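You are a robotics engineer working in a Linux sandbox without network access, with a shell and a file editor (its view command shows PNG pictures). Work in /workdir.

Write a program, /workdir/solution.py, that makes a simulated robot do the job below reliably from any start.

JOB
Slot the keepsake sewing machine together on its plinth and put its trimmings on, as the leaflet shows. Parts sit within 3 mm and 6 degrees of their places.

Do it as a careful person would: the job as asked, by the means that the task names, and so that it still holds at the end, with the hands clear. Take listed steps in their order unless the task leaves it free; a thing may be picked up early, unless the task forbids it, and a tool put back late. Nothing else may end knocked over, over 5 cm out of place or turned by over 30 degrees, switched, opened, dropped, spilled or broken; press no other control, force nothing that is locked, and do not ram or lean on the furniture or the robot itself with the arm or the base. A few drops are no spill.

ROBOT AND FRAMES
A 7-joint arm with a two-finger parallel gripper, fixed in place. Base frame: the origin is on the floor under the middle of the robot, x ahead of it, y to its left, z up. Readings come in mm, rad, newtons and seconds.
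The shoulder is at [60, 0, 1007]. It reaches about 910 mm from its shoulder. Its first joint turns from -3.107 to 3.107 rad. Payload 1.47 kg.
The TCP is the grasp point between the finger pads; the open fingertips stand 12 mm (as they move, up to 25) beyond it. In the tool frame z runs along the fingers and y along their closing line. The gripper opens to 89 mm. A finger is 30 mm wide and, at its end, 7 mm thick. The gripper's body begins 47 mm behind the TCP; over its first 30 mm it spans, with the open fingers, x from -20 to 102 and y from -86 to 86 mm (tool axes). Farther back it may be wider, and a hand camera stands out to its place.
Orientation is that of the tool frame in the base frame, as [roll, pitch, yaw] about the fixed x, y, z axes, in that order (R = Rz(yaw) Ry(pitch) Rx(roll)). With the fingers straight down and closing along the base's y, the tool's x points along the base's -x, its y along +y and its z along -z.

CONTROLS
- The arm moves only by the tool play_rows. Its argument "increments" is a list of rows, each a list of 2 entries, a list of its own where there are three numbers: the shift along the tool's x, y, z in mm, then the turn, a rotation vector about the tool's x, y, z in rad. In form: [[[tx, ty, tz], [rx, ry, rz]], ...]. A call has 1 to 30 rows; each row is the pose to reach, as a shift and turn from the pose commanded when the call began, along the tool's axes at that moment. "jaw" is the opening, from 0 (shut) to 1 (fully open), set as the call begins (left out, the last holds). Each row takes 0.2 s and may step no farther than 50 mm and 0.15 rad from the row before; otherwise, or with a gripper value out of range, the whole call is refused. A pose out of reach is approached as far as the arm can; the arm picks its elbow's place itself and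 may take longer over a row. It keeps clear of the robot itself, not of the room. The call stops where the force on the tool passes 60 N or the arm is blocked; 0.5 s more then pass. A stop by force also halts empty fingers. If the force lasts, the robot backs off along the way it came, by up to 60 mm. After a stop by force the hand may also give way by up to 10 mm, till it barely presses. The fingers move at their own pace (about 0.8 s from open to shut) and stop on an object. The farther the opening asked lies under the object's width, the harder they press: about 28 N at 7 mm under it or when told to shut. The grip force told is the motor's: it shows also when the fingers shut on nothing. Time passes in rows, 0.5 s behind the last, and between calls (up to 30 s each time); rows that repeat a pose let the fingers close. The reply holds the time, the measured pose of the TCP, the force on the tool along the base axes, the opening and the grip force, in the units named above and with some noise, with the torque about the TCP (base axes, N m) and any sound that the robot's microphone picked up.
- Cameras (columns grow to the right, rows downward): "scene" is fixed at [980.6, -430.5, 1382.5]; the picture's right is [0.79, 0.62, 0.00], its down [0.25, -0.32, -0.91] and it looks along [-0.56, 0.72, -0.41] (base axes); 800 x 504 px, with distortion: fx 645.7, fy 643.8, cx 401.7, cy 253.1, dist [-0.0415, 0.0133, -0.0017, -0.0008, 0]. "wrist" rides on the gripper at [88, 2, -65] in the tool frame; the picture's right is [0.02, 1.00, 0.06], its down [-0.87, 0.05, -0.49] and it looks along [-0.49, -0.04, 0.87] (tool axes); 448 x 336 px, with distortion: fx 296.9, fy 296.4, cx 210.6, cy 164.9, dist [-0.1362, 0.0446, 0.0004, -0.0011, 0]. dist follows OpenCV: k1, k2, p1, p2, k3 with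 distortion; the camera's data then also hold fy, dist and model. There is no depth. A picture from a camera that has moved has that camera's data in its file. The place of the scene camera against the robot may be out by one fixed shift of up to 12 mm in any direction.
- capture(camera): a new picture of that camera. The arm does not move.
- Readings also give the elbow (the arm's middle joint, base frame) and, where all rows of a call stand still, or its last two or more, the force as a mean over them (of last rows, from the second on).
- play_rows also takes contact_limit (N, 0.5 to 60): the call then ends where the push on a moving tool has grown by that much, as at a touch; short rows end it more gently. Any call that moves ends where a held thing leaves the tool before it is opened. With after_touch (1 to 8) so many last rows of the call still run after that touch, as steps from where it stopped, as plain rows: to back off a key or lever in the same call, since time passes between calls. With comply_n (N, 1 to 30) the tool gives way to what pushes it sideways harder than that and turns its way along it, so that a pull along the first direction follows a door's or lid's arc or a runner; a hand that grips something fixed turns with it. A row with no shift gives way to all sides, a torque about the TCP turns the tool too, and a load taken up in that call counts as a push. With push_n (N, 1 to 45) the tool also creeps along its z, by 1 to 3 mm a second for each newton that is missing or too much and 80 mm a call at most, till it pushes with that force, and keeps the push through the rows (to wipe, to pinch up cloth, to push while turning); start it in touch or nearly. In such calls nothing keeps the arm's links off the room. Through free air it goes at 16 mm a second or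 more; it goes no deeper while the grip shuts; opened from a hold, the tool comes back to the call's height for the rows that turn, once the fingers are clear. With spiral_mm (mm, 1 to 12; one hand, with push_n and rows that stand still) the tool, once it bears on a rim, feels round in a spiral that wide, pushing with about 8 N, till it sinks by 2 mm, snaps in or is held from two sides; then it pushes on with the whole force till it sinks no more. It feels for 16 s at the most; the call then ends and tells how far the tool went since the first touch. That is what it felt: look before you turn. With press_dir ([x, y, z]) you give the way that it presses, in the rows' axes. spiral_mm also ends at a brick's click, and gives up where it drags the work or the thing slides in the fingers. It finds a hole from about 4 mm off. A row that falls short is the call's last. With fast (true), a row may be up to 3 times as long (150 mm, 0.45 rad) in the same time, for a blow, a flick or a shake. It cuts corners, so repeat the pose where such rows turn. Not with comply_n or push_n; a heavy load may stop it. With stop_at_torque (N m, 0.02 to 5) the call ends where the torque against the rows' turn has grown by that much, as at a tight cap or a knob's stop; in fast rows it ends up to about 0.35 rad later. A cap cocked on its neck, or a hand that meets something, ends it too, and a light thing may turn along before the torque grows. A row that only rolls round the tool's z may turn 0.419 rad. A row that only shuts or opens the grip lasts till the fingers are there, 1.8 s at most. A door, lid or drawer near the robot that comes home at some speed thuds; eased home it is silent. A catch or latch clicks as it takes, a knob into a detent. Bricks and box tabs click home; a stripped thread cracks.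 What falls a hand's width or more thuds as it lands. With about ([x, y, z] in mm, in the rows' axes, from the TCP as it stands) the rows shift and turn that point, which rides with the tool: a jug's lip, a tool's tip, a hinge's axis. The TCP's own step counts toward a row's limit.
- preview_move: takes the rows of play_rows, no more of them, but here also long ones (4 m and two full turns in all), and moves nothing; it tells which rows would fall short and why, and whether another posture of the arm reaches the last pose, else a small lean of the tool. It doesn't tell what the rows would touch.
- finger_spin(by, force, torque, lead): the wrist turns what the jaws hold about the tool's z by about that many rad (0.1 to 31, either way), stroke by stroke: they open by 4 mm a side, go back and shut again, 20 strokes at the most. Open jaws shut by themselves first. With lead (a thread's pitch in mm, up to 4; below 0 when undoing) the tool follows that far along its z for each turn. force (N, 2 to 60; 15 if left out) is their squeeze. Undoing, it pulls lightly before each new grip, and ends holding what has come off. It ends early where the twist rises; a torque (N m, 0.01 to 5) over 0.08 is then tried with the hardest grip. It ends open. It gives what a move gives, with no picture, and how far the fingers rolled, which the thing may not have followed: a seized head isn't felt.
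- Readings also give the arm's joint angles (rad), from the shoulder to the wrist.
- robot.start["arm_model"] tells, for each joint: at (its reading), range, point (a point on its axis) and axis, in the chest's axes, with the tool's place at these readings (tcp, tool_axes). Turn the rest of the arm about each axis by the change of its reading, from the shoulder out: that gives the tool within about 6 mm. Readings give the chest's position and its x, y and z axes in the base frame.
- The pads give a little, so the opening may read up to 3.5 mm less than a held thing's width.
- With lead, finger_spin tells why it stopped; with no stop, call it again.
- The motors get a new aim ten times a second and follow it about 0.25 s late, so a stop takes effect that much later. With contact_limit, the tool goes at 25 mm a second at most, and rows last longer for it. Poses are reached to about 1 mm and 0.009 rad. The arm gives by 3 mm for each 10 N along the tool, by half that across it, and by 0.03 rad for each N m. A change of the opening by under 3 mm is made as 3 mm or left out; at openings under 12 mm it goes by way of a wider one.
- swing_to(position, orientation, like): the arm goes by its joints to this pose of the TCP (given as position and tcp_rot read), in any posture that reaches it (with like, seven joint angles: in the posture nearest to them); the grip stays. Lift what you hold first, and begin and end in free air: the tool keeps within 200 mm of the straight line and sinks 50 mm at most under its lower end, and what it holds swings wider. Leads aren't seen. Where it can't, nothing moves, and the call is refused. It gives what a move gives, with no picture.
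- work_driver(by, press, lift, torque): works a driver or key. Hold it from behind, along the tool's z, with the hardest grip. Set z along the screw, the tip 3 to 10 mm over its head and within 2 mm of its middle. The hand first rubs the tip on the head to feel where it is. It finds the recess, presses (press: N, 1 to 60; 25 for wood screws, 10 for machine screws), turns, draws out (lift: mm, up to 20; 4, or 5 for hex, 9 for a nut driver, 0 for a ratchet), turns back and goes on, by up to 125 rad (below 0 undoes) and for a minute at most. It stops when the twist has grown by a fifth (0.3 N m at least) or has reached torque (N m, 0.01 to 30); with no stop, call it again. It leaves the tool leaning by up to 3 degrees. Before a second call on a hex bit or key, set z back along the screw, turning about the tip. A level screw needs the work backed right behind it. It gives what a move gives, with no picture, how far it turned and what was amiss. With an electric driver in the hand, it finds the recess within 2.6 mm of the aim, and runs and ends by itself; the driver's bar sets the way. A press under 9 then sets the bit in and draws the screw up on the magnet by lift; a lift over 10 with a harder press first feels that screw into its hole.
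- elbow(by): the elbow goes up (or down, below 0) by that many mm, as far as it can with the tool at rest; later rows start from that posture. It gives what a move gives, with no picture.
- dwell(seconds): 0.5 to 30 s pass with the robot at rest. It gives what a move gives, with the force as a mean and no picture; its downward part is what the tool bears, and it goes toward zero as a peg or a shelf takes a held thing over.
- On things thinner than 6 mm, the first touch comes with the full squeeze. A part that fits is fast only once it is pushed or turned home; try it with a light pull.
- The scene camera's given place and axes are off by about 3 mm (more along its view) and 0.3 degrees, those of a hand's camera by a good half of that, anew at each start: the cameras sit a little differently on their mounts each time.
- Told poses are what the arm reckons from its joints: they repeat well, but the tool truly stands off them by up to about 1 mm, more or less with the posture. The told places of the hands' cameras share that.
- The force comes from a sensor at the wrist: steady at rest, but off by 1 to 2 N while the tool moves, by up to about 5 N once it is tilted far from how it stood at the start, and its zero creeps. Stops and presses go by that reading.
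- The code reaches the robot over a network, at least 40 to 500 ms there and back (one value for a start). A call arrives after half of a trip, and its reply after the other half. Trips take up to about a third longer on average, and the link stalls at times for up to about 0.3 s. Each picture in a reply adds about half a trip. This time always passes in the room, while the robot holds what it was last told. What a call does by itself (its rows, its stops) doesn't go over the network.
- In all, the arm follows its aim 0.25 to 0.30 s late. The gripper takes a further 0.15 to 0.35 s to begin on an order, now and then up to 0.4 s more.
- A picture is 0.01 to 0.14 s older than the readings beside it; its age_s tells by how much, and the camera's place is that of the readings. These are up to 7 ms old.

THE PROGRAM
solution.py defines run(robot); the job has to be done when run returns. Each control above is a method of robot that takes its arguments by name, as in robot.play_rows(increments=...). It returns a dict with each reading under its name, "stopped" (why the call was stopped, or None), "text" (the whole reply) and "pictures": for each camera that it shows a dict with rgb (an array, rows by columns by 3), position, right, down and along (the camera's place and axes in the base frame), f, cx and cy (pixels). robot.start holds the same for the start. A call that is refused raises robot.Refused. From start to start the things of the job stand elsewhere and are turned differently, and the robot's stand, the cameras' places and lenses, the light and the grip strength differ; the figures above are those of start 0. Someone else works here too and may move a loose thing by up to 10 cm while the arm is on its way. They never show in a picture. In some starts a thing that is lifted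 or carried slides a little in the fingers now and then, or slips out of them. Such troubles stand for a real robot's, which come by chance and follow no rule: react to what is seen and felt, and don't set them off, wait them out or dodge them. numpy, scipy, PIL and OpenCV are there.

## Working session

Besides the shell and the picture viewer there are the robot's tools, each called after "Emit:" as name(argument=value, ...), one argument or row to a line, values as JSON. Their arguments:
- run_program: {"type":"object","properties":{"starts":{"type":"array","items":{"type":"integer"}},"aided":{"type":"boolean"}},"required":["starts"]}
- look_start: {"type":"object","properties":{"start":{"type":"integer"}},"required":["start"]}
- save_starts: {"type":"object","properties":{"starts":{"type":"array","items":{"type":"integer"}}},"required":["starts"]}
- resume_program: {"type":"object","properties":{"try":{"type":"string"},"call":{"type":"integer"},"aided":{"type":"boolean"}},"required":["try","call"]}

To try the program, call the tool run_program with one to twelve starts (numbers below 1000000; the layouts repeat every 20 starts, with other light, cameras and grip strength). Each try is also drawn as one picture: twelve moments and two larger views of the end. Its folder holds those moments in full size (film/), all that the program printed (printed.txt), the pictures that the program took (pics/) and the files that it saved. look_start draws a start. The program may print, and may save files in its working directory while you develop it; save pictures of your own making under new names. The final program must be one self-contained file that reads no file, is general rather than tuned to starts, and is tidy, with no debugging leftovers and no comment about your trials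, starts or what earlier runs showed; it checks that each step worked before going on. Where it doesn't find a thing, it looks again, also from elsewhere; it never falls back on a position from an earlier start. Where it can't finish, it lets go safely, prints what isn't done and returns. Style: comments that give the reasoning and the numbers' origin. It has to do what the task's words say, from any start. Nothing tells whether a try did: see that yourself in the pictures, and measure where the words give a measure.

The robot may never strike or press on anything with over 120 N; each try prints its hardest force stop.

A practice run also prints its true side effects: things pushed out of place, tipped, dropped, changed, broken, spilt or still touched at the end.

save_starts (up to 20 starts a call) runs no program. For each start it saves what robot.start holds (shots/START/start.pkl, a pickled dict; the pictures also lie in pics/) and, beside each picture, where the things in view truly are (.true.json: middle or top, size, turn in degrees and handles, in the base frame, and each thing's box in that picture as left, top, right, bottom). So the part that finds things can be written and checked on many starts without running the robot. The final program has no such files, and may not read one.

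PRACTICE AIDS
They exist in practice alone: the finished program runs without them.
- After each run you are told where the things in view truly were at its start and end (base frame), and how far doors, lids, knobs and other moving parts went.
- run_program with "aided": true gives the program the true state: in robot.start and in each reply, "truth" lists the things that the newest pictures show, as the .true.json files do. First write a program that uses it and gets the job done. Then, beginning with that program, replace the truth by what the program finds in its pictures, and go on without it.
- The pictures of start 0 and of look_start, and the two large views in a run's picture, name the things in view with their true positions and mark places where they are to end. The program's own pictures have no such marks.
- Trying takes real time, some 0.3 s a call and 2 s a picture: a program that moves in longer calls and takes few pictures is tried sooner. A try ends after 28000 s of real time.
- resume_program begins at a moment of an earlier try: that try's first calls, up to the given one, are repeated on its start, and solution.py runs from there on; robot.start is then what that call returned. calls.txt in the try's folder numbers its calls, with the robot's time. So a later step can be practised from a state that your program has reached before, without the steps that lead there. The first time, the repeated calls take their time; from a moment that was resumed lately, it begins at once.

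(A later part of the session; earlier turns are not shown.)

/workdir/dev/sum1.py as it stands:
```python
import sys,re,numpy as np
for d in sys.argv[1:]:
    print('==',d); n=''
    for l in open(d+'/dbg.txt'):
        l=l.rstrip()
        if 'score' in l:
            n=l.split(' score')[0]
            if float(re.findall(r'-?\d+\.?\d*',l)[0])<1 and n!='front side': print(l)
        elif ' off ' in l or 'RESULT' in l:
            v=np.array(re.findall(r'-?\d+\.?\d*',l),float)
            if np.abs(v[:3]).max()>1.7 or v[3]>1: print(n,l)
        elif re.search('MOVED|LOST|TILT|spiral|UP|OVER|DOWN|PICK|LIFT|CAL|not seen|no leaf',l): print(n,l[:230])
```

Emit:
run_program(
  starts=[41,23,25,26,27,28,30,31,32,33,34,37],
  aided=true,
)

```text
start 41: the program ran to its end; ended at 404 s after 252 calls; force stops 0; side effects: none; picture: runs/009_start41/film.png
truly, at the start (base frame, mm): slotted plinth middle [426.0, 371.0, 748.0], turned -42.0 degrees; machine side middle [314.0, 526.0, 786.0], turned -34.0 degrees; machine side middle [287.0, 487.0, 786.0], turned -34.0 degrees; pink head plate middle [286.0, 426.0, 758.0], turned 146.0 degrees; hand wheel middle [218.0, 472.0, 761.0], turned 146.0 degrees; heart sign middle [224.0, 406.0, 759.0], turned 146.0 degrees; spool deck middle [656.0, 235.0, 757.0], turned -26.0 degrees; yellow miniature spool middle [404.0, 229.0, 745.0], turned -107.0 degrees; purple miniature spool middle [421.0, 477.0, 745.0], turned -79.0 degrees; pink pincushion middle [519.0, 183.0, 747.0], turned -90.0 degrees; silver thimble middle [563.0, 234.0, 744.0], turned -11.0 degrees; grey parts stand middle [266.0, 468.0, 742.0], turned -34.0 degrees; keepsake leaflet middle [592.0, 490.0, 888.0], turned -43.0 degrees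; small cream petal ring middle [124.0, 536.0, 742.0], turned 26.0 degrees; leaf spray middle [219.0, 626.0, 740.0], turned -43.0 degrees; large red petal ring middle [62.0, 594.0, 742.0], turned -20.0 degrees
truly, at the end (base frame, mm): slotted plinth middle [426.0, 371.0, 748.0], turned -42.0 degrees; machine side middle [448.0, 385.0, 786.0], turned -42.0 degrees; machine side middle [432.0, 368.0, 786.0], turned -42.0 degrees; pink head plate middle [402.0, 410.0, 825.0], turned 47.0 degrees; hand wheel middle [482.0, 338.0, 819.0], turned 48.0 degrees; heart sign middle [404.0, 347.0, 759.0], turned 138.0 degrees; spool deck middle [450.0, 367.0, 839.0], turned -42.0 degrees; yellow miniature spool middle [440.0, 377.0, 843.0], turned 153.0 degrees; purple miniature spool middle [461.0, 357.0, 843.0], turned -132.0 degrees; pink pincushion middle [365.0, 390.0, 762.0], turned 18.0 degrees; silver thimble middle [451.0, 313.0, 760.0], turned -102.0 degrees; keepsake leaflet middle [592.0, 490.0, 888.0], turned -43.0 degrees; grey parts stand middle [266.0, 468.0, 742.0], turned -34.0 degrees; grey rest middle [648.0, 233.0, 740.0], turned -77.0 degrees; small cream petal ring middle [124.0, 536.0, 742.0], turned 26.0 degrees; leaf spray middle [219.0, 626.0, 740.0], turned -43.0 degrees

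start 23: the program ran to its end; ended at 414 s after 257 calls; force stops 0; side effects: none; picture: runs/009_start23/film.png
truly, at the start (base frame, mm): slotted plinth middle [417.0, 405.0, 745.0], turned -48.0 degrees; machine side middle [268.0, 558.0, 782.0], turned -49.0 degrees; machine side middle [233.0, 528.0, 782.0], turned -49.0 degrees; pink head plate middle [165.0, 532.0, 755.0], turned 131.0 degrees; hand wheel middle [216.0, 471.0, 758.0], turned 131.0 degrees; heart sign middle [154.0, 469.0, 755.0], turned 131.0 degrees; spool deck middle [594.0, 320.0, 742.0], turned -14.0 degrees; yellow miniature spool middle [273.0, 374.0, 742.0], turned -171.0 degrees; purple miniature spool middle [516.0, 230.0, 742.0], turned -110.0 degrees; pink pincushion middle [537.0, 347.0, 744.0], turned 125.0 degrees; silver thimble middle [425.0, 514.0, 741.0], turned 48.0 degrees; grey parts stand middle [209.0, 516.0, 739.0], turned -49.0 degrees
truly, at the end (base frame, mm): slotted plinth middle [427.0, 400.0, 745.0], turned -48.0 degrees; machine side middle [449.0, 412.0, 782.0], turned -48.0 degrees; machine side middle [432.0, 397.0, 782.0], turned -48.0 degrees; pink head plate middle [408.0, 440.0, 820.0], turned 42.0 degrees; hand wheel middle [478.0, 363.0, 813.0], turned 42.0 degrees; heart sign middle [403.0, 379.0, 755.0], turned 133.0 degrees; spool deck middle [450.0, 394.0, 833.0], turned -48.0 degrees; yellow miniature spool middle [440.0, 404.0, 836.0], turned 147.0 degrees; purple miniature spool middle [459.0, 383.0, 836.0], turned 146.0 degrees; pink pincushion middle [370.0, 424.0, 759.0], turned 12.0 degrees; silver thimble middle [445.0, 341.0, 756.0], turned 169.0 degrees; keepsake leaflet middle [533.0, 589.0, 884.0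], turned -32.0 degrees; grey rest middle [599.0, 378.0, 738.0], turned -25.0 degrees; grey parts stand middle [209.0, 516.0, 739.0], turned -49.0 degrees; leaf spray middle [142.0, 656.0, 738.0], turned -32.0 degrees

start 25: the program ran to its end; ended at 241 s after 142 calls; force stops 0; side effects: none; picture: runs/009_start25/film.png
truly, at the start (base frame, mm): slotted plinth middle [554.0, 261.0, 762.0], turned -103.0 degrees; machine side middle [482.0, 458.0, 799.0], turned -43.0 degrees; machine side middle [450.0, 424.0, 799.0], turned -43.0 degrees; pink head plate middle [382.0, 421.0, 772.0], turned 137.0 degrees; hand wheel middle [440.0, 366.0, 775.0], turned 137.0 degrees; heart sign middle [378.0, 357.0, 772.0], turned 137.0 degrees; spool deck middle [618.0, 9.0, 759.0], turned 43.0 degrees; yellow miniature spool middle [690.0, 271.0, 759.0], turned 173.0 degrees; purple miniature spool middle [543.0, 98.0, 759.0], turned 22.0 degrees; pink pincushion middle [585.0, 76.0, 761.0], turned -36.0 degrees; silver thimble middle [668.0, 137.0, 758.0], turned -168.0 degrees; grey parts stand middle [427.0, 410.0, 756.0], turned -43.0 degrees; small cream petal ring middle [289.0, 524.0, 756.0], turned 15.0 degrees; large red petal ring middle [239.0, 593.0, 757.0], turned -31.0 degrees; leaf spray middle [400.0, 593.0, 754.0], turned -54.0 degrees; small purple petal ring middle [321.0, 658.0, 756.0], turned -8.0 degrees
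truly, at the end (base frame, mm): slotted plinth middle [559.0, 264.0, 762.0], turned -103.0 degrees; machine side middle [546.0, 446.0, 762.0], turned -60.0 degrees; machine side middle [559.0, 257.0, 799.0], turned -103.0 degrees; pink head plate middle [381.0, 421.0, 772.0], turned 137.0 degrees; hand wheel middle [440.0, 366.0, 775.0], turned 137.0 degrees; heart sign middle [528.0, 271.0, 772.0], turned -102.0 degrees; spool deck middle [618.0, 9.0, 759.0], turned 43.0 degrees; yellow miniature spool middle [690.0, 271.0, 759.0], turned 173.0 degrees; purple miniature spool middle [543.0, 98.0, 759.0], turned 22.0 degrees; pink pincushion middle [546.0, 324.0, 776.0], turned -43.0 degrees; silver thimble middle [521.0, 216.0, 773.0], turned 32.0 degrees; keepsake leaflet middle [738.0, 379.0, 889.0], turned -56.0 degrees; grey parts stand middle [427.0, 410.0, 756.0], turned -43.0 degrees; grey rest middle [753.0, 127.0, 756.0], turned -55.0 degrees; small cream petal ring middle [289.0, 524.0, 756.0], turned 15.0 degrees; leaf spray middle [400.0, 593.0, 754.0], turned -54.0 degrees

start 26: the program ran to its end; ended at 163 s after 116 calls; force stops 0; side effects: none; picture: runs/009_start26/film.png
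truly, at the start (base frame, mm): slotted plinth middle [487.0, 507.0, 761.0], turned -53.0 degrees; machine side middle [375.0, 675.0, 800.0], turned -31.0 degrees; machine side middle [350.0, 633.0, 800.0], turned -31.0 degrees; pink head plate middle [281.0, 615.0, 771.0], turned 149.0 degrees; hand wheel middle [353.0, 572.0, 774.0], turned 149.0 degrees; heart sign middle [291.0, 548.0, 772.0], turned 149.0 degrees; spool deck middle [431.0, 340.0, 758.0], turned 34.0 degrees; yellow miniature spool middle [538.0, 408.0, 758.0], turned 25.0 degrees; purple miniature spool middle [524.0, 304.0, 758.0], turned -47.0 degrees; pink pincushion middle [384.0, 396.0, 760.0], turned -38.0 degrees; silver thimble middle [596.0, 254.0, 757.0], turned -94.0 degrees; grey parts stand middle [330.0, 613.0, 755.0], turned -31.0 degrees; keepsake leaflet middle [623.0, 593.0, 892.0], turned -49.0 degrees; grey rest middle [618.0, 345.0, 755.0], turned -61.0 degrees; small cream petal ring middle [162.0, 687.0, 755.0], turned 20.0 degrees
truly, at the end (base frame, mm): slotted plinth middle [487.0, 505.0, 761.0], turned -53.0 degrees; machine side middle [375.0, 675.0, 800.0], turned -31.0 degrees; machine side middle [493.0, 500.0, 800.0], turned -53.0 degrees; pink head plate middle [281.0, 614.0, 771.0], turned 149.0 degrees; hand wheel middle [353.0, 571.0, 774.0], turned 149.0 degrees; heart sign middle [461.0, 485.0, 772.0], turned -53.0 degrees; spool deck middle [431.0, 340.0, 758.0], turned 34.0 degrees; yellow miniature spool middle [538.0, 408.0, 758.0], turned 25.0 degrees; purple miniature spool middle [524.0, 304.0, 758.0], turned -47.0 degrees; pink pincushion middle [431.0, 534.0, 775.0], turned -173.0 degrees; silver thimble middle [500.0, 441.0, 773.0], turned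 82.0 degrees; keepsake leaflet middle [623.0, 593.0, 892.0], turned -49.0 degrees; grey parts stand middle [330.0, 613.0, 755.0], turned -31.0 degrees; grey rest middle [618.0, 345.0, 755.0], turned -61.0 degrees; leaf spray middle [266.0, 766.0, 753.0], turned -49.0 degrees; small cream petal ring middle [162.0, 687.0, 755.0], turned 20.0 degrees

start 27: the program ran to its end; ended at 177 s after 146 calls; force stops 0; side effects: none; picture: runs/009_start27/film.png
truly, at the start (base frame, mm): slotted plinth middle [544.0, 398.0, 754.0], turned -52.0 degrees; machine side middle [382.0, 543.0, 792.0], turned -53.0 degrees; machine side middle [344.0, 515.0, 792.0], turned -53.0 degrees; pink head plate middle [274.0, 524.0, 764.0], turned 127.0 degrees; hand wheel middle [323.0, 457.0, 767.0], turned 127.0 degrees; heart sign middle [258.0, 459.0, 765.0], turned 127.0 degrees; spool deck middle [716.0, 220.0, 751.0], turned 24.0 degrees; yellow miniature spool middle [614.0, 261.0, 751.0], turned -129.0 degrees; purple miniature spool middle [421.0, 319.0, 751.0], turned 119.0 degrees; pink pincushion middle [680.0, 321.0, 753.0], turned 138.0 degrees; silver thimble middle [338.0, 376.0, 750.0], turned 114.0 degrees; grey rest middle [670.0, 277.0, 746.0], turned -45.0 degrees
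truly, at the end (base frame, mm): slotted plinth middle [544.0, 398.0, 754.0], turned -52.0 degrees; machine side middle [382.0, 543.0, 792.0], turned -53.0 degrees; machine side middle [344.0, 515.0, 792.0], turned -53.0 degrees; pink head plate middle [274.0, 524.0, 764.0], turned 127.0 degrees; hand wheel middle [323.0, 457.0, 767.0], turned 127.0 degrees; heart sign middle [258.0, 459.0, 765.0], turned 127.0 degrees; spool deck middle [716.0, 220.0, 751.0], turned 24.0 degrees; yellow miniature spool middle [614.0, 261.0, 751.0], turned -129.0 degrees; purple miniature spool middle [421.0, 319.0, 751.0], turned 119.0 degrees; pink pincushion middle [680.0, 321.0, 753.0], turned 138.0 degrees; silver thimble middle [559.0, 335.0, 766.0], turned -52.0 degrees; keepsake leaflet middle [638.0, 513.0, 883.0], turned -45.0 degrees; grey rest middle [670.0, 277.0, 746.0], turned -45.0 degrees; grey parts stand middle [318.0, 504.0, 748.0], turned -53.0 degrees

start 28: the program ran to its end; ended at 363 s after 232 calls; force stops 0; side effects: none; picture: runs/009_start28/film.png
truly, at the start (base frame, mm): slotted plinth middle [552.0, 349.0, 749.0], turned -53.0 degrees; machine side middle [484.0, 532.0, 789.0], turned -65.0 degrees; machine side middle [440.0, 511.0, 789.0], turned -65.0 degrees; pink head plate middle [371.0, 535.0, 760.0], turned 115.0 degrees; hand wheel middle [407.0, 458.0, 763.0], turned 115.0 degrees; heart sign middle [343.0, 473.0, 761.0], turned 115.0 degrees; spool deck middle [704.0, 150.0, 746.0], turned 159.0 degrees; yellow miniature spool middle [648.0, 105.0, 746.0], turned -46.0 degrees; purple miniature spool middle [842.0, 262.0, 746.0], turned 131.0 degrees; pink pincushion middle [509.0, 186.0, 749.0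], turned 8.0 degrees; silver thimble middle [409.0, 309.0, 746.0], turned 2.0 degrees; small cream petal ring middle [250.0, 576.0, 744.0], turned 18.0 degrees; large red petal ring middle [197.0, 642.0, 744.0], turned -28.0 degrees; grey parts stand middle [412.0, 506.0, 743.0], turned -65.0 degrees
truly, at the end (base frame, mm): slotted plinth middle [559.0, 345.0, 749.0], turned -52.0 degrees; machine side middle [583.0, 355.0, 789.0], turned -52.0 degrees; machine side middle [565.0, 341.0, 789.0], turned -52.0 degrees; pink head plate middle [542.0, 389.0, 829.0], turned 38.0 degrees; hand wheel middle [610.0, 302.0, 822.0], turned 38.0 degrees; heart sign middle [533.0, 324.0, 761.0], turned 128.0 degrees; spool deck middle [583.0, 337.0, 843.0], turned -52.0 degrees; yellow miniature spool middle [573.0, 348.0, 846.0], turned -52.0 degrees; purple miniature spool middle [842.0, 262.0, 746.0], turned 131.0 degrees; pink pincushion middle [501.0, 374.0, 764.0], turned 38.0 degrees; silver thimble middle [574.0, 282.0, 762.0], turned -112.0 degrees; keepsake leaflet middle [708.0, 458.0, 878.0], turned -53.0 degrees; grey parts stand middle [412.0, 506.0, 743.0], turned -65.0 degrees; grey rest middle [745.0, 221.0, 743.0], turned -45.0 degrees; leaf spray middle [357.0, 653.0, 742.0], turned -51.0 degrees; small cream petal ring middle [250.0, 576.0, 744.0], turned 18.0 degrees

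start 30: the program ran to its end; ended at 380 s after 257 calls; force stops 0; side effects: none; picture: runs/009_start30/film.png
truly, at the start (base frame, mm): slotted plinth middle [500.0, 293.0, 755.0], turned -28.0 degrees; machine side middle [404.0, 534.0, 794.0], turned -54.0 degrees; machine side middle [365.0, 505.0, 794.0], turned -54.0 degrees; pink head plate middle [294.0, 514.0, 765.0], turned 126.0 degrees; hand wheel middle [344.0, 447.0, 768.0], turned 126.0 degrees; heart sign middle [278.0, 450.0, 766.0], turned 126.0 degrees; spool deck middle [348.0, 308.0, 752.0], turned -13.0 degrees; yellow miniature spool middle [735.0, 231.0, 752.0], turned 77.0 degrees; purple miniature spool middle [400.0, 209.0, 752.0], turned -101.0 degrees; pink pincushion middle [557.0, 362.0, 754.0], turned 144.0 degrees; silver thimble middle [510.0, 187.0, 751.0], turned 124.0 degrees; grey rest middle [596.0, 161.0, 747.0], turned -4.0 degrees; keepsake leaflet middle [640.0, 457.0, 881.0], turned -56.0 degrees; grey parts stand middle [339.0, 494.0, 749.0], turned -54.0 degrees
truly, at the end (base frame, mm): slotted plinth middle [498.0, 291.0, 755.0], turned -28.0 degrees; machine side middle [516.0, 310.0, 794.0], turned -28.0 degrees; machine side middle [505.0, 289.0, 794.0], turned -28.0 degrees; pink head plate middle [465.0, 324.0, 833.0], turned -118.0 degrees; hand wheel middle [562.0, 272.0, 827.0], turned -118.0 degrees; heart sign middle [483.0, 262.0, 766.0], turned 152.0 degrees; spool deck middle [523.0, 293.0, 847.0], turned 152.0 degrees; yellow miniature spool middle [511.0, 300.0, 851.0], turned 3.0 degrees; purple miniature spool middle [536.0, 286.0, 851.0], turned -28.0 degrees; pink pincushion middle [557.0, 362.0, 754.0],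 turned 144.0 degrees; silver thimble middle [537.0, 239.0, 767.0], turned 17.0 degrees; keepsake leaflet middle [640.0, 457.0, 881.0], turned -56.0 degrees; grey rest middle [596.0, 161.0, 747.0], turned -4.0 degrees; grey parts stand middle [339.0, 494.0, 749.0], turned -54.0 degrees

start 31: the program ran to its end; ended at 386 s after 256 calls; force stops 0; side effects: none; picture: runs/009_start31/film.png
truly, at the start (base frame, mm): slotted plinth middle [434.0, 332.0, 758.0], turned 130.0 degrees; machine side middle [307.0, 517.0, 797.0], turned -39.0 degrees; machine side middle [277.0, 480.0, 797.0], turned -39.0 degrees; pink head plate middle [271.0, 419.0, 769.0], turned -39.0 degrees; hand wheel middle [207.0, 471.0, 772.0], turned -39.0 degrees; heart sign middle [208.0, 405.0, 769.0], turned 141.0 degrees; spool deck middle [478.0, 164.0, 755.0], turned 77.0 degrees; yellow miniature spool middle [303.0, 264.0, 755.0], turned -22.0 degrees; purple miniature spool middle [396.0, 147.0, 755.0], turned 52.0 degrees; pink pincushion middle [631.0, 208.0, 757.0], turned 33.0 degrees; silver thimble middle [380.0, 230.0, 755.0], turned 54.0 degrees; grey rest middle [564.0, 185.0, 753.0], turned -65.0 degrees; keepsake leaflet middle [518.0, 474.0, 892.0], turned -47.0 degrees
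truly, at the end (base frame, mm): slotted plinth middle [434.0, 336.0, 758.0], turned 130.0 degrees; machine side middle [411.0, 325.0, 797.0], turned 130.0 degrees; machine side middle [428.0, 340.0, 797.0], turned 130.0 degrees; pink head plate middle [452.0, 294.0, 836.0], turned 40.0 degrees; hand wheel middle [383.0, 376.0, 829.0], turned 40.0 degrees; heart sign middle [459.0, 357.0, 769.0], turned 131.0 degrees; spool deck middle [411.0, 344.0, 849.0], turned -50.0 degrees; yellow miniature spool middle [420.0, 333.0, 853.0], turned 131.0 degrees; purple miniature spool middle [402.0, 355.0, 853.0], turned 130.0 degrees; pink pincushion middle [631.0, 208.0, 757.0], turned 33.0 degrees; silver thimble middle [418.0, 398.0, 770.0], turned -20.0 degrees; keepsake leaflet middle [518.0, 474.0, 892.0], turned -47.0 degrees; grey parts stand middle [255.0, 463.0, 752.0], turned -39.0 degrees; grey rest middle [564.0, 185.0, 753.0], turned -65.0 degrees

start 32: the program ran to its end; ended at 347 s after 203 calls; force stops 0; side effects: none; picture: runs/009_start32/film.png
truly, at the start (base frame, mm): slotted plinth middle [325.0, 321.0, 750.0], turned 24.0 degrees; machine side middle [169.0, 528.0, 789.0], turned -32.0 degrees; machine side middle [144.0, 488.0, 789.0], turned -32.0 degrees; pink head plate middle [76.0, 472.0, 761.0], turned 148.0 degrees; hand wheel middle [145.0, 428.0, 764.0], turned 148.0 degrees; heart sign middle [84.0, 407.0, 761.0], turned 148.0 degrees; spool deck middle [539.0, 217.0, 754.0], turned -61.0 degrees; yellow miniature spool middle [400.0, 421.0, 748.0], turned 178.0 degrees; purple miniature spool middle [316.0, 491.0, 748.0], turned 66.0 degrees; pink pincushion middle [388.0, 209.0, 750.0], turned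 -100.0 degrees; silver thimble middle [504.0, 304.0, 747.0], turned -177.0 degrees; grey rest middle [479.0, 247.0, 743.0], turned -30.0 degrees; keepsake leaflet middle [435.0, 535.0, 891.0], turned -37.0 degrees
truly, at the end (base frame, mm): slotted plinth middle [330.0, 328.0, 750.0], turned 24.0 degrees; machine side middle [326.0, 353.0, 789.0], turned 24.0 degrees; machine side middle [335.0, 332.0, 789.0], turned 24.0 degrees; pink head plate middle [285.0, 322.0, 827.0], turned -66.0 degrees; hand wheel middle [382.0, 365.0, 820.0], turned -66.0 degrees; heart sign middle [343.0, 298.0, 761.0], turned -156.0 degrees; spool deck middle [539.0, 217.0, 754.0], turned -61.0 degrees; yellow miniature spool middle [400.0, 421.0, 748.0], turned 178.0 degrees; purple miniature spool middle [316.0, 491.0, 748.0], turned 66.0 degrees; pink pincushion middle [288.0, 280.0, 765.0], turned 9.0 degrees; silver thimble middle [486.0, 365.0, 747.0], turned -176.0 degrees; keepsake leaflet middle [435.0, 535.0, 891.0], turned -37.0 degrees; grey parts stand middle [124.0, 470.0, 745.0], turned -32.0 degrees; grey rest middle [479.0, 247.0, 743.0], turned -30.0 degrees; small cream petal ring middle [-35.0, 530.0, 745.0], turned 32.0 degrees; leaf spray middle [50.0, 630.0, 743.0], turned -37.0 degrees

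start 33: the program ran to its end; ended at 443 s after 256 calls; force stops 0; side effects: none; picture: runs/009_start33/film.png
truly, at the start (base frame, mm): slotted plinth middle [412.0, 223.0, 763.0], turned 42.0 degrees; machine side middle [243.0, 475.0, 803.0], turned -42.0 degrees; machine side middle [210.0, 438.0, 803.0], turned -42.0 degrees; pink head plate middle [138.0, 433.0, 774.0], turned 138.0 degrees; hand wheel middle [201.0, 376.0, 777.0], turned 138.0 degrees; heart sign middle [135.0, 366.0, 775.0], turned 138.0 degrees; spool deck middle [543.0, 151.0, 761.0], turned 5.0 degrees; yellow miniature spool middle [451.0, 117.0, 761.0], turned 56.0 degrees; purple miniature spool middle [458.0, 63.0, 761.0], turned -42.0 degrees; pink pincushion middle [311.0, 384.0, 763.0], turned 146.0 degrees; silver thimble middle [399.0, 355.0, 760.0], turned -27.0 degrees; keepsake leaflet middle [492.0, 477.0, 885.0], turned -41.0 degrees; grey parts stand middle [187.0, 422.0, 758.0], turned -42.0 degrees; grey rest middle [608.0, 232.0, 756.0], turned 16.0 degrees
truly, at the end (base frame, mm): slotted plinth middle [417.0, 228.0, 763.0], turned 42.0 degrees; machine side middle [404.0, 252.0, 803.0], turned 42.0 degrees; machine side middle [420.0, 234.0, 803.0], turned 42.0 degrees; pink head plate middle [374.0, 208.0, 843.0], turned -48.0 degrees; hand wheel middle [456.0, 282.0, 836.0], turned -48.0 degrees; heart sign middle [439.0, 203.0, 775.0], turned -138.0 degrees; spool deck middle [423.0, 253.0, 857.0], turned -138.0 degrees; yellow miniature spool middle [412.0, 242.0, 861.0], turned 43.0 degrees; purple miniature spool middle [435.0, 263.0, 861.0], turned 42.0 degrees; pink pincushion middle [391.0, 169.0, 778.0], turned -78.0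 degrees; silver thimble middle [479.0, 247.0, 776.0], turned 102.0 degrees; keepsake leaflet middle [492.0, 477.0, 885.0], turned -41.0 degrees; grey parts stand middle [187.0, 422.0, 758.0], turned -42.0 degrees; grey rest middle [608.0, 232.0, 756.0], turned 16.0 degrees

start 34: the program ran to its end; ended at 281 s after 189 calls; force stops 0; side effects: none; picture: runs/009_start34/film.png
truly, at the start (base frame, mm): slotted plinth middle [491.0, 361.0, 758.0], turned -93.0 degrees; machine side middle [317.0, 558.0, 798.0], turned -31.0 degrees; machine side middle [292.0, 517.0, 798.0], turned -31.0 degrees; pink head plate middle [223.0, 498.0, 769.0], turned 149.0 degrees; hand wheel middle [295.0, 455.0, 772.0], turned 149.0 degrees; heart sign middle [233.0, 432.0, 769.0], turned 149.0 degrees; spool deck middle [619.0, 326.0, 763.0], turned 73.0 degrees; yellow miniature spool middle [367.0, 306.0, 755.0], turned 75.0 degrees; purple miniature spool middle [540.0, 177.0, 755.0], turned 18.0 degrees; pink pincushion middle [372.0, 449.0, 758.0], turned -125.0 degrees; silver thimble middle [578.0, 243.0, 755.0], turned -146.0 degrees; grey rest middle [594.0, 325.0, 750.0], turned -77.0 degrees
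truly, at the end (base frame, mm): slotted plinth middle [491.0, 359.0, 758.0], turned -93.0 degrees; machine side middle [516.0, 351.0, 798.0], turned -93.0 degrees; machine side middle [493.0, 352.0, 798.0], turned -93.0 degrees; pink head plate middle [507.0, 403.0, 837.0], turned 177.0 degrees; hand wheel middle [501.0, 294.0, 830.0], turned 177.0 degrees; heart sign middle [458.0, 361.0, 769.0], turned -93.0 degrees; spool deck middle [619.0, 326.0, 763.0], turned 73.0 degrees; yellow miniature spool middle [367.0, 306.0, 755.0], turned 75.0 degrees; purple miniature spool middle [540.0, 177.0, 755.0], turned 18.0 degrees; pink pincushion middle [467.0, 419.0, 773.0], turned -168.0 degrees; silver thimble middle [462.0, 302.0, 770.0], turned -123.0 degrees; keepsake leaflet middle [549.0, 573.0, 897.0], turned -34.0 degrees; grey rest middle [594.0, 325.0, 750.0], turned -77.0 degrees; grey parts stand middle [272.0, 497.0, 752.0], turned -31.0 degrees

start 37: the program ran to its end; ended at 446 s after 252 calls; force stops 0; side effects: none; picture: runs/009_start37/film.png
truly, at the start (base frame, mm): slotted plinth middle [463.0, 457.0, 753.0], turned 131.0 degrees; machine side middle [293.0, 627.0, 793.0], turned -48.0 degrees; machine side middle [257.0, 594.0, 793.0], turned -48.0 degrees; pink head plate middle [185.0, 596.0, 764.0], turned 132.0 degrees; hand wheel middle [241.0, 534.0, 767.0], turned 132.0 degrees; heart sign middle [175.0, 530.0, 764.0], turned 132.0 degrees; spool deck middle [536.0, 185.0, 750.0], turned -168.0 degrees; yellow miniature spool middle [463.0, 265.0, 750.0], turned 103.0 degrees; purple miniature spool middle [382.0, 383.0, 750.0], turned -136.0 degrees; pink pincushion middle [489.0, 323.0, 752.0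], turned -99.0 degrees; silver thimble middle [325.0, 422.0, 750.0], turned -141.0 degrees; grey rest middle [574.0, 334.0, 745.0], turned -28.0 degrees; keepsake leaflet middle [453.0, 682.0, 883.0], turned -42.0 degrees; grey parts stand middle [232.0, 581.0, 747.0], turned -48.0 degrees
truly, at the end (base frame, mm): slotted plinth middle [457.0, 449.0, 753.0], turned 126.0 degrees; machine side middle [433.0, 440.0, 793.0], turned 126.0 degrees; machine side middle [452.0, 453.0, 793.0], turned 126.0 degrees; pink head plate middle [472.0, 405.0, 832.0], turned 36.0 degrees; hand wheel middle [408.0, 494.0, 825.0], turned 36.0 degrees; heart sign middle [484.0, 468.0, 764.0], turned 126.0 degrees; spool deck middle [434.0, 458.0, 846.0], turned -55.0 degrees; yellow miniature spool middle [442.0, 446.0, 850.0], turned -152.0 degrees; purple miniature spool middle [426.0, 470.0, 850.0], turned 122.0 degrees; pink pincushion middle [513.0, 417.0, 768.0], turned 6.0 degrees; silver thimble middle [445.0, 513.0, 765.0], turned -121.0 degrees; keepsake leaflet middle [453.0, 682.0, 883.0], turned -42.0 degrees; grey rest middle [574.0, 334.0, 745.0], turned -28.0 degrees; grey parts stand middle [232.0, 581.0, 747.0], turned -48.0 degrees
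```

```bash
cd /workdir; python dev/sum1.py runs/009* | cut -c1-170
```

```text
== runs/009_start23
rear side     hover off [0.6 0.2 6. ] tilt 2 yaw 0.1
rear side    spiral left 5.1  [444.  407.6 834. ] [2.5, 0.3, 6.6] [0.29, 0.08, -0.06] 3.6 25.4 ['mean force: [0.15, -0.46, 7.7]', 'the tool went since the first touch: [-
front side    spiral left -0.9  [431.1 393.3 828. ] [1.7, 1.5, 7.2] [0.08, -0.14, 0.05] 3.6 25.7 ['mean force: [-0.28, -0.11, 7.53]', 'the tool went since the first touch
purple spool     hover off [-2.  -0.5 -1.5] tilt 0 yaw 15.0
purple spool    spiral left -2.3 stopped in row 3: it sank and bears again, or is held from two sides; the commanded pose i [456.5 389.7 854.4] [-0.3, -0.4, 0.6] [-0.01, 
heart sign    spiral left -0.9  [400.6 377.6 777.1] [-0.1, 1.7, 6.8] [0.02, -0.06, -0.02] 50.2 27.7 ['mean force: [0.04, -0.47, 7.53]', 'the tool went since the first tou
== runs/009_start25
rear side    OVER stopped in row 4: the held thing left the tool; the commanded pose is now the measured one [523.6 364.3 988.6] [-0.1, -0.1, -0.1] [0.01, 0.0, 0.0] 0.0 2
rear side     hover off [-183.7   73.5   58.9] tilt 105 yaw 43.1
rear side    LOST
rear side    LOST at [546.0, 446.0, 762.0] 105 -1.9664694280079402
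heart sign    spiral left -1.4  [527.1 271.2 793.8] [-2.5, 1.0, 7.5] [0.09, 0.03, 0.02] 50.4 27.1 ['mean force: [-0.42, -0.15, 7.67]', 'the tool went since the first touc
== runs/009_start26
heart sign     hover off [ 1.9 -0.9 -0.1] tilt 0 yaw -0.2
== runs/009_start27
rear side    PICK  [529.5 411.2 908.3] [0.7, -0.2, 0.1] [0.04, 0.1, 0.01] 13.3 0.0 ['out of reach, approached as far as the arm can: row 2 (row 2: joint 1 at its end (1 i
rear side     lift off [-18.6 -21.6   7. ] tilt 0 yaw -28.5
rear side     hover off [-223.2   57.8   11. ] tilt 0 yaw -1.0
rear side    LOST
rear side    LOST at [382.0, 543.0, 792.0] 0 4.420118343195213
front side    PICK  [389.5 454.5 923.7] [-0.3, 0.2, 0.2] [-0.03, -0.04, 0.01] 12.2 0.1 ['out of reach, approached as far as the arm can: row 3 (row 3: joint 1 at its end 
front side     lift off [ 22.5 -55.   20.5] tilt 0 yaw -42.5
front side     hover off [-224.5   16.    18.6] tilt 0 yaw -1.3
front side    LOST
front side    LOST at [382.0, 543.0, 792.0] 0 4.420118343195213
head plate score [-0.7 -0.7  4. ] G [ 0.  0. 39.] lean 0.0 0.1
hand wheel score [0.8 0.8 4. ] G [ 0.  0. 43.] lean 0.0 0.1
heart sign    PICK  [264.5 454.4 872.2] [0.0, 0.0, 0.2] [0.0, 0.0, 0.02] 59.8 0.1 ['out of reach, approached as far as the arm can: row 2 (row 2: joint 1 at its end (1 is
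heart sign     lift off [ 0.1  7.2 19.8] tilt 0 yaw -0.0
heart sign     hover off [-156.9 -223.8   19.7] tilt 0 yaw -0.9
heart sign    LOST
heart sign    LOST at [258.0, 459.0, 765.0] 0 4.420118343195213
pincushion    PICK  [659.9 321.9 845.3] [-0.6, -0.4, -0.1] [0.05, -0.09, 0.0] 41.1 0.0 ['out of reach, approached as far as the arm can: row 8 (row 8: joint 1 at its end 
pincushion     lift off [ -0.7 -19.3  12.6] tilt 0 yaw 60.4
pincushion     hover off [ 172.8 -138.    33.6] tilt 0 yaw 24.9
pincushion    LOST
pincushion    LOST at [680.0, 321.0, 753.0] 0 -0.5798816568047869
== runs/009_start28
rear side    spiral left 0.2  [583.9 351.  836.5] [-1.2, 2.2, 7.2] [-0.14, -0.12, -0.06] 3.8 25.9 ['mean force: [-0.44, -0.01, 7.52]', 'the tool went since the first touc
purple spool score [-1.2 -0.   4. ] G [-14.   0.  33.] lean 0.6 1.4
heart sign    spiral left 0.5  [530.4 322.7 782.6] [1.0, 2.7, 7.4] [0.06, -0.06, -0.02] 52.8 27.7 ['mean force: [-0.42, -0.11, 7.94]', 'the tool went since the first touc
== runs/009_start30
yellow spool    OVER  [701.1 236.5 928.7] [-0.2, 0.2, -0.4] [-0.01, -0.03, 0.01] 16.8 27.6 ['out of reach, approached as far as the arm can: row 6 (row 6: the arm is stre
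heart sign     hover off [ 1.9 -0.1  0.3] tilt 0 yaw -0.0
pincushion    PICK  [527.5 369.1 841.4] [0.4, 0.1, 0.1] [-0.01, 0.05, 0.0] 41.6 0.1 ['out of reach, approached as far as the arm can: row 10 (row 10: joint 1 at its end (
pincushion     lift off [ 5.1 26.9 15.9] tilt 0 yaw 45.5
pincushion     hover off [-129.4   29.7   60. ] tilt 0 yaw -53.1
pincushion    LOST
pincushion    LOST at [557.0, 362.0, 754.0] 0 -0.4142011834319419
== runs/009_start31
head plate     hover off [-0.4  0.5  2.4] tilt 0 yaw 0.0
head plate    spiral left 3.0  [456.8 288.8 870.2] [-1.6, 1.5, 8.2] [0.1, 0.12, 0.0] 3.6 20.4 ['mean force: [-0.49, 0.22, 8.07]', 'the tool went since the first touch: [2
spool deck    spiral left -2.3  [410.6 343.7 867.3] [0.8, -1.9, 8.6] [-0.01, -0.05, -0.11] 32.4 21.4 ['mean force: [-0.18, -0.26, 8.07]', 'the tool went since the first t
pincushion    PICK  [627.5 192.1 889.4] [-1.4, 0.3, -0.1] [-0.05, -0.19, 0.02] 41.2 0.2 ['out of reach, approached as far as the arm can: row 4 (row 4: joint 7 at its end
pincushion     lift off [-3.5 15.9  7.7] tilt 0 yaw 45.0
pincushion     hover off [-130.3 -115.2  -16.2] tilt 0 yaw 38.0
pincushion    LOST
pincushion    LOST at [631.0, 208.0, 757.0] 0 0.42011834319521313
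== runs/009_start32
front side     lift off [ 0.8 -0.9 19.1] tilt 0 yaw 0.1
front side     hover off [ 1.  -1.  19.5] tilt 1 yaw 0.1
front side    spiral left 18.3  [340.2 328.5 852.9] [1.1, 1.8, 5.9] [0.09, 0.0, -0.05] 4.0 25.9 ['mean force: [-0.09, -0.04, 7.81]', 'the tool went since the first touch:
spool deck    TILTED
heart sign    spiral left 1.7 stopped in row 3: it sank and bears again, or is held from two sides; the commanded pose i [343.8 293.9 784.7] [-0.3, 0.0, 0.8] [-0.04, 0.0,
thimble    MOVED2 [504. 304. 747.] [{'name': 'silver thimble', 'centre': [486.0, 365.0, 747.0], 'size': [17.0, 17.0, 20.0], 'yaw': -176.0, 'tilt': 0, 'foot_top_z': [737.0
thimble     lift off [57.4 34.5  8. ] tilt 0 yaw 45.9
thimble     hover off [  11.  -101.4   36.7] tilt 0 yaw 70.0
thimble    LOST
thimble    LOST at [486.0, 365.0, 747.0] 0 0.19921104536490475
pincushion score [0.  4.  0.4] G [ 5.  0. 32.] lean 0.2 2.0
== runs/009_start33
rear side    spiral left 0.2 stopped in row 3: it sank and bears again, or is held from two sides; the commanded pose i [407.4 253.5 850.3] [0.0, -0.5, -0.3] [0.08, 0.0, 
== runs/009_start34
spool deck    TILTED
heart sign    spiral left -0.6 stopped in row 3: it sank and bears again, or is held from two sides; the commanded pose i [454.9 361.  790.6] [-0.3, -0.1, 0.8] [0.02, 0.0
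== runs/009_start37
front side    spiral left 0.4  [452.9 467.6 840.2] [-1.0, 1.8, 5.8] [-0.03, -0.05, 0.33] 4.0 26.1 ['mean force: [-0.55, -1.07, 7.36]', 'the tool went since the first touc
heart sign score [0.7 4.  0.8] G [-0. -3. 31.] lean 0.15 0.3
thimble score [0.1 4.  0.5] G [-5.  0. 32.] lean 0.2 2.2
== runs/009_start41
heart sign    spiral left -0.0 stopped in row 3: it sank and bears again, or is held from two sides; the commanded pose i [401.3 344.4 780.5] [-0.5, -0.8, 0.9] [0.09, -0.
```

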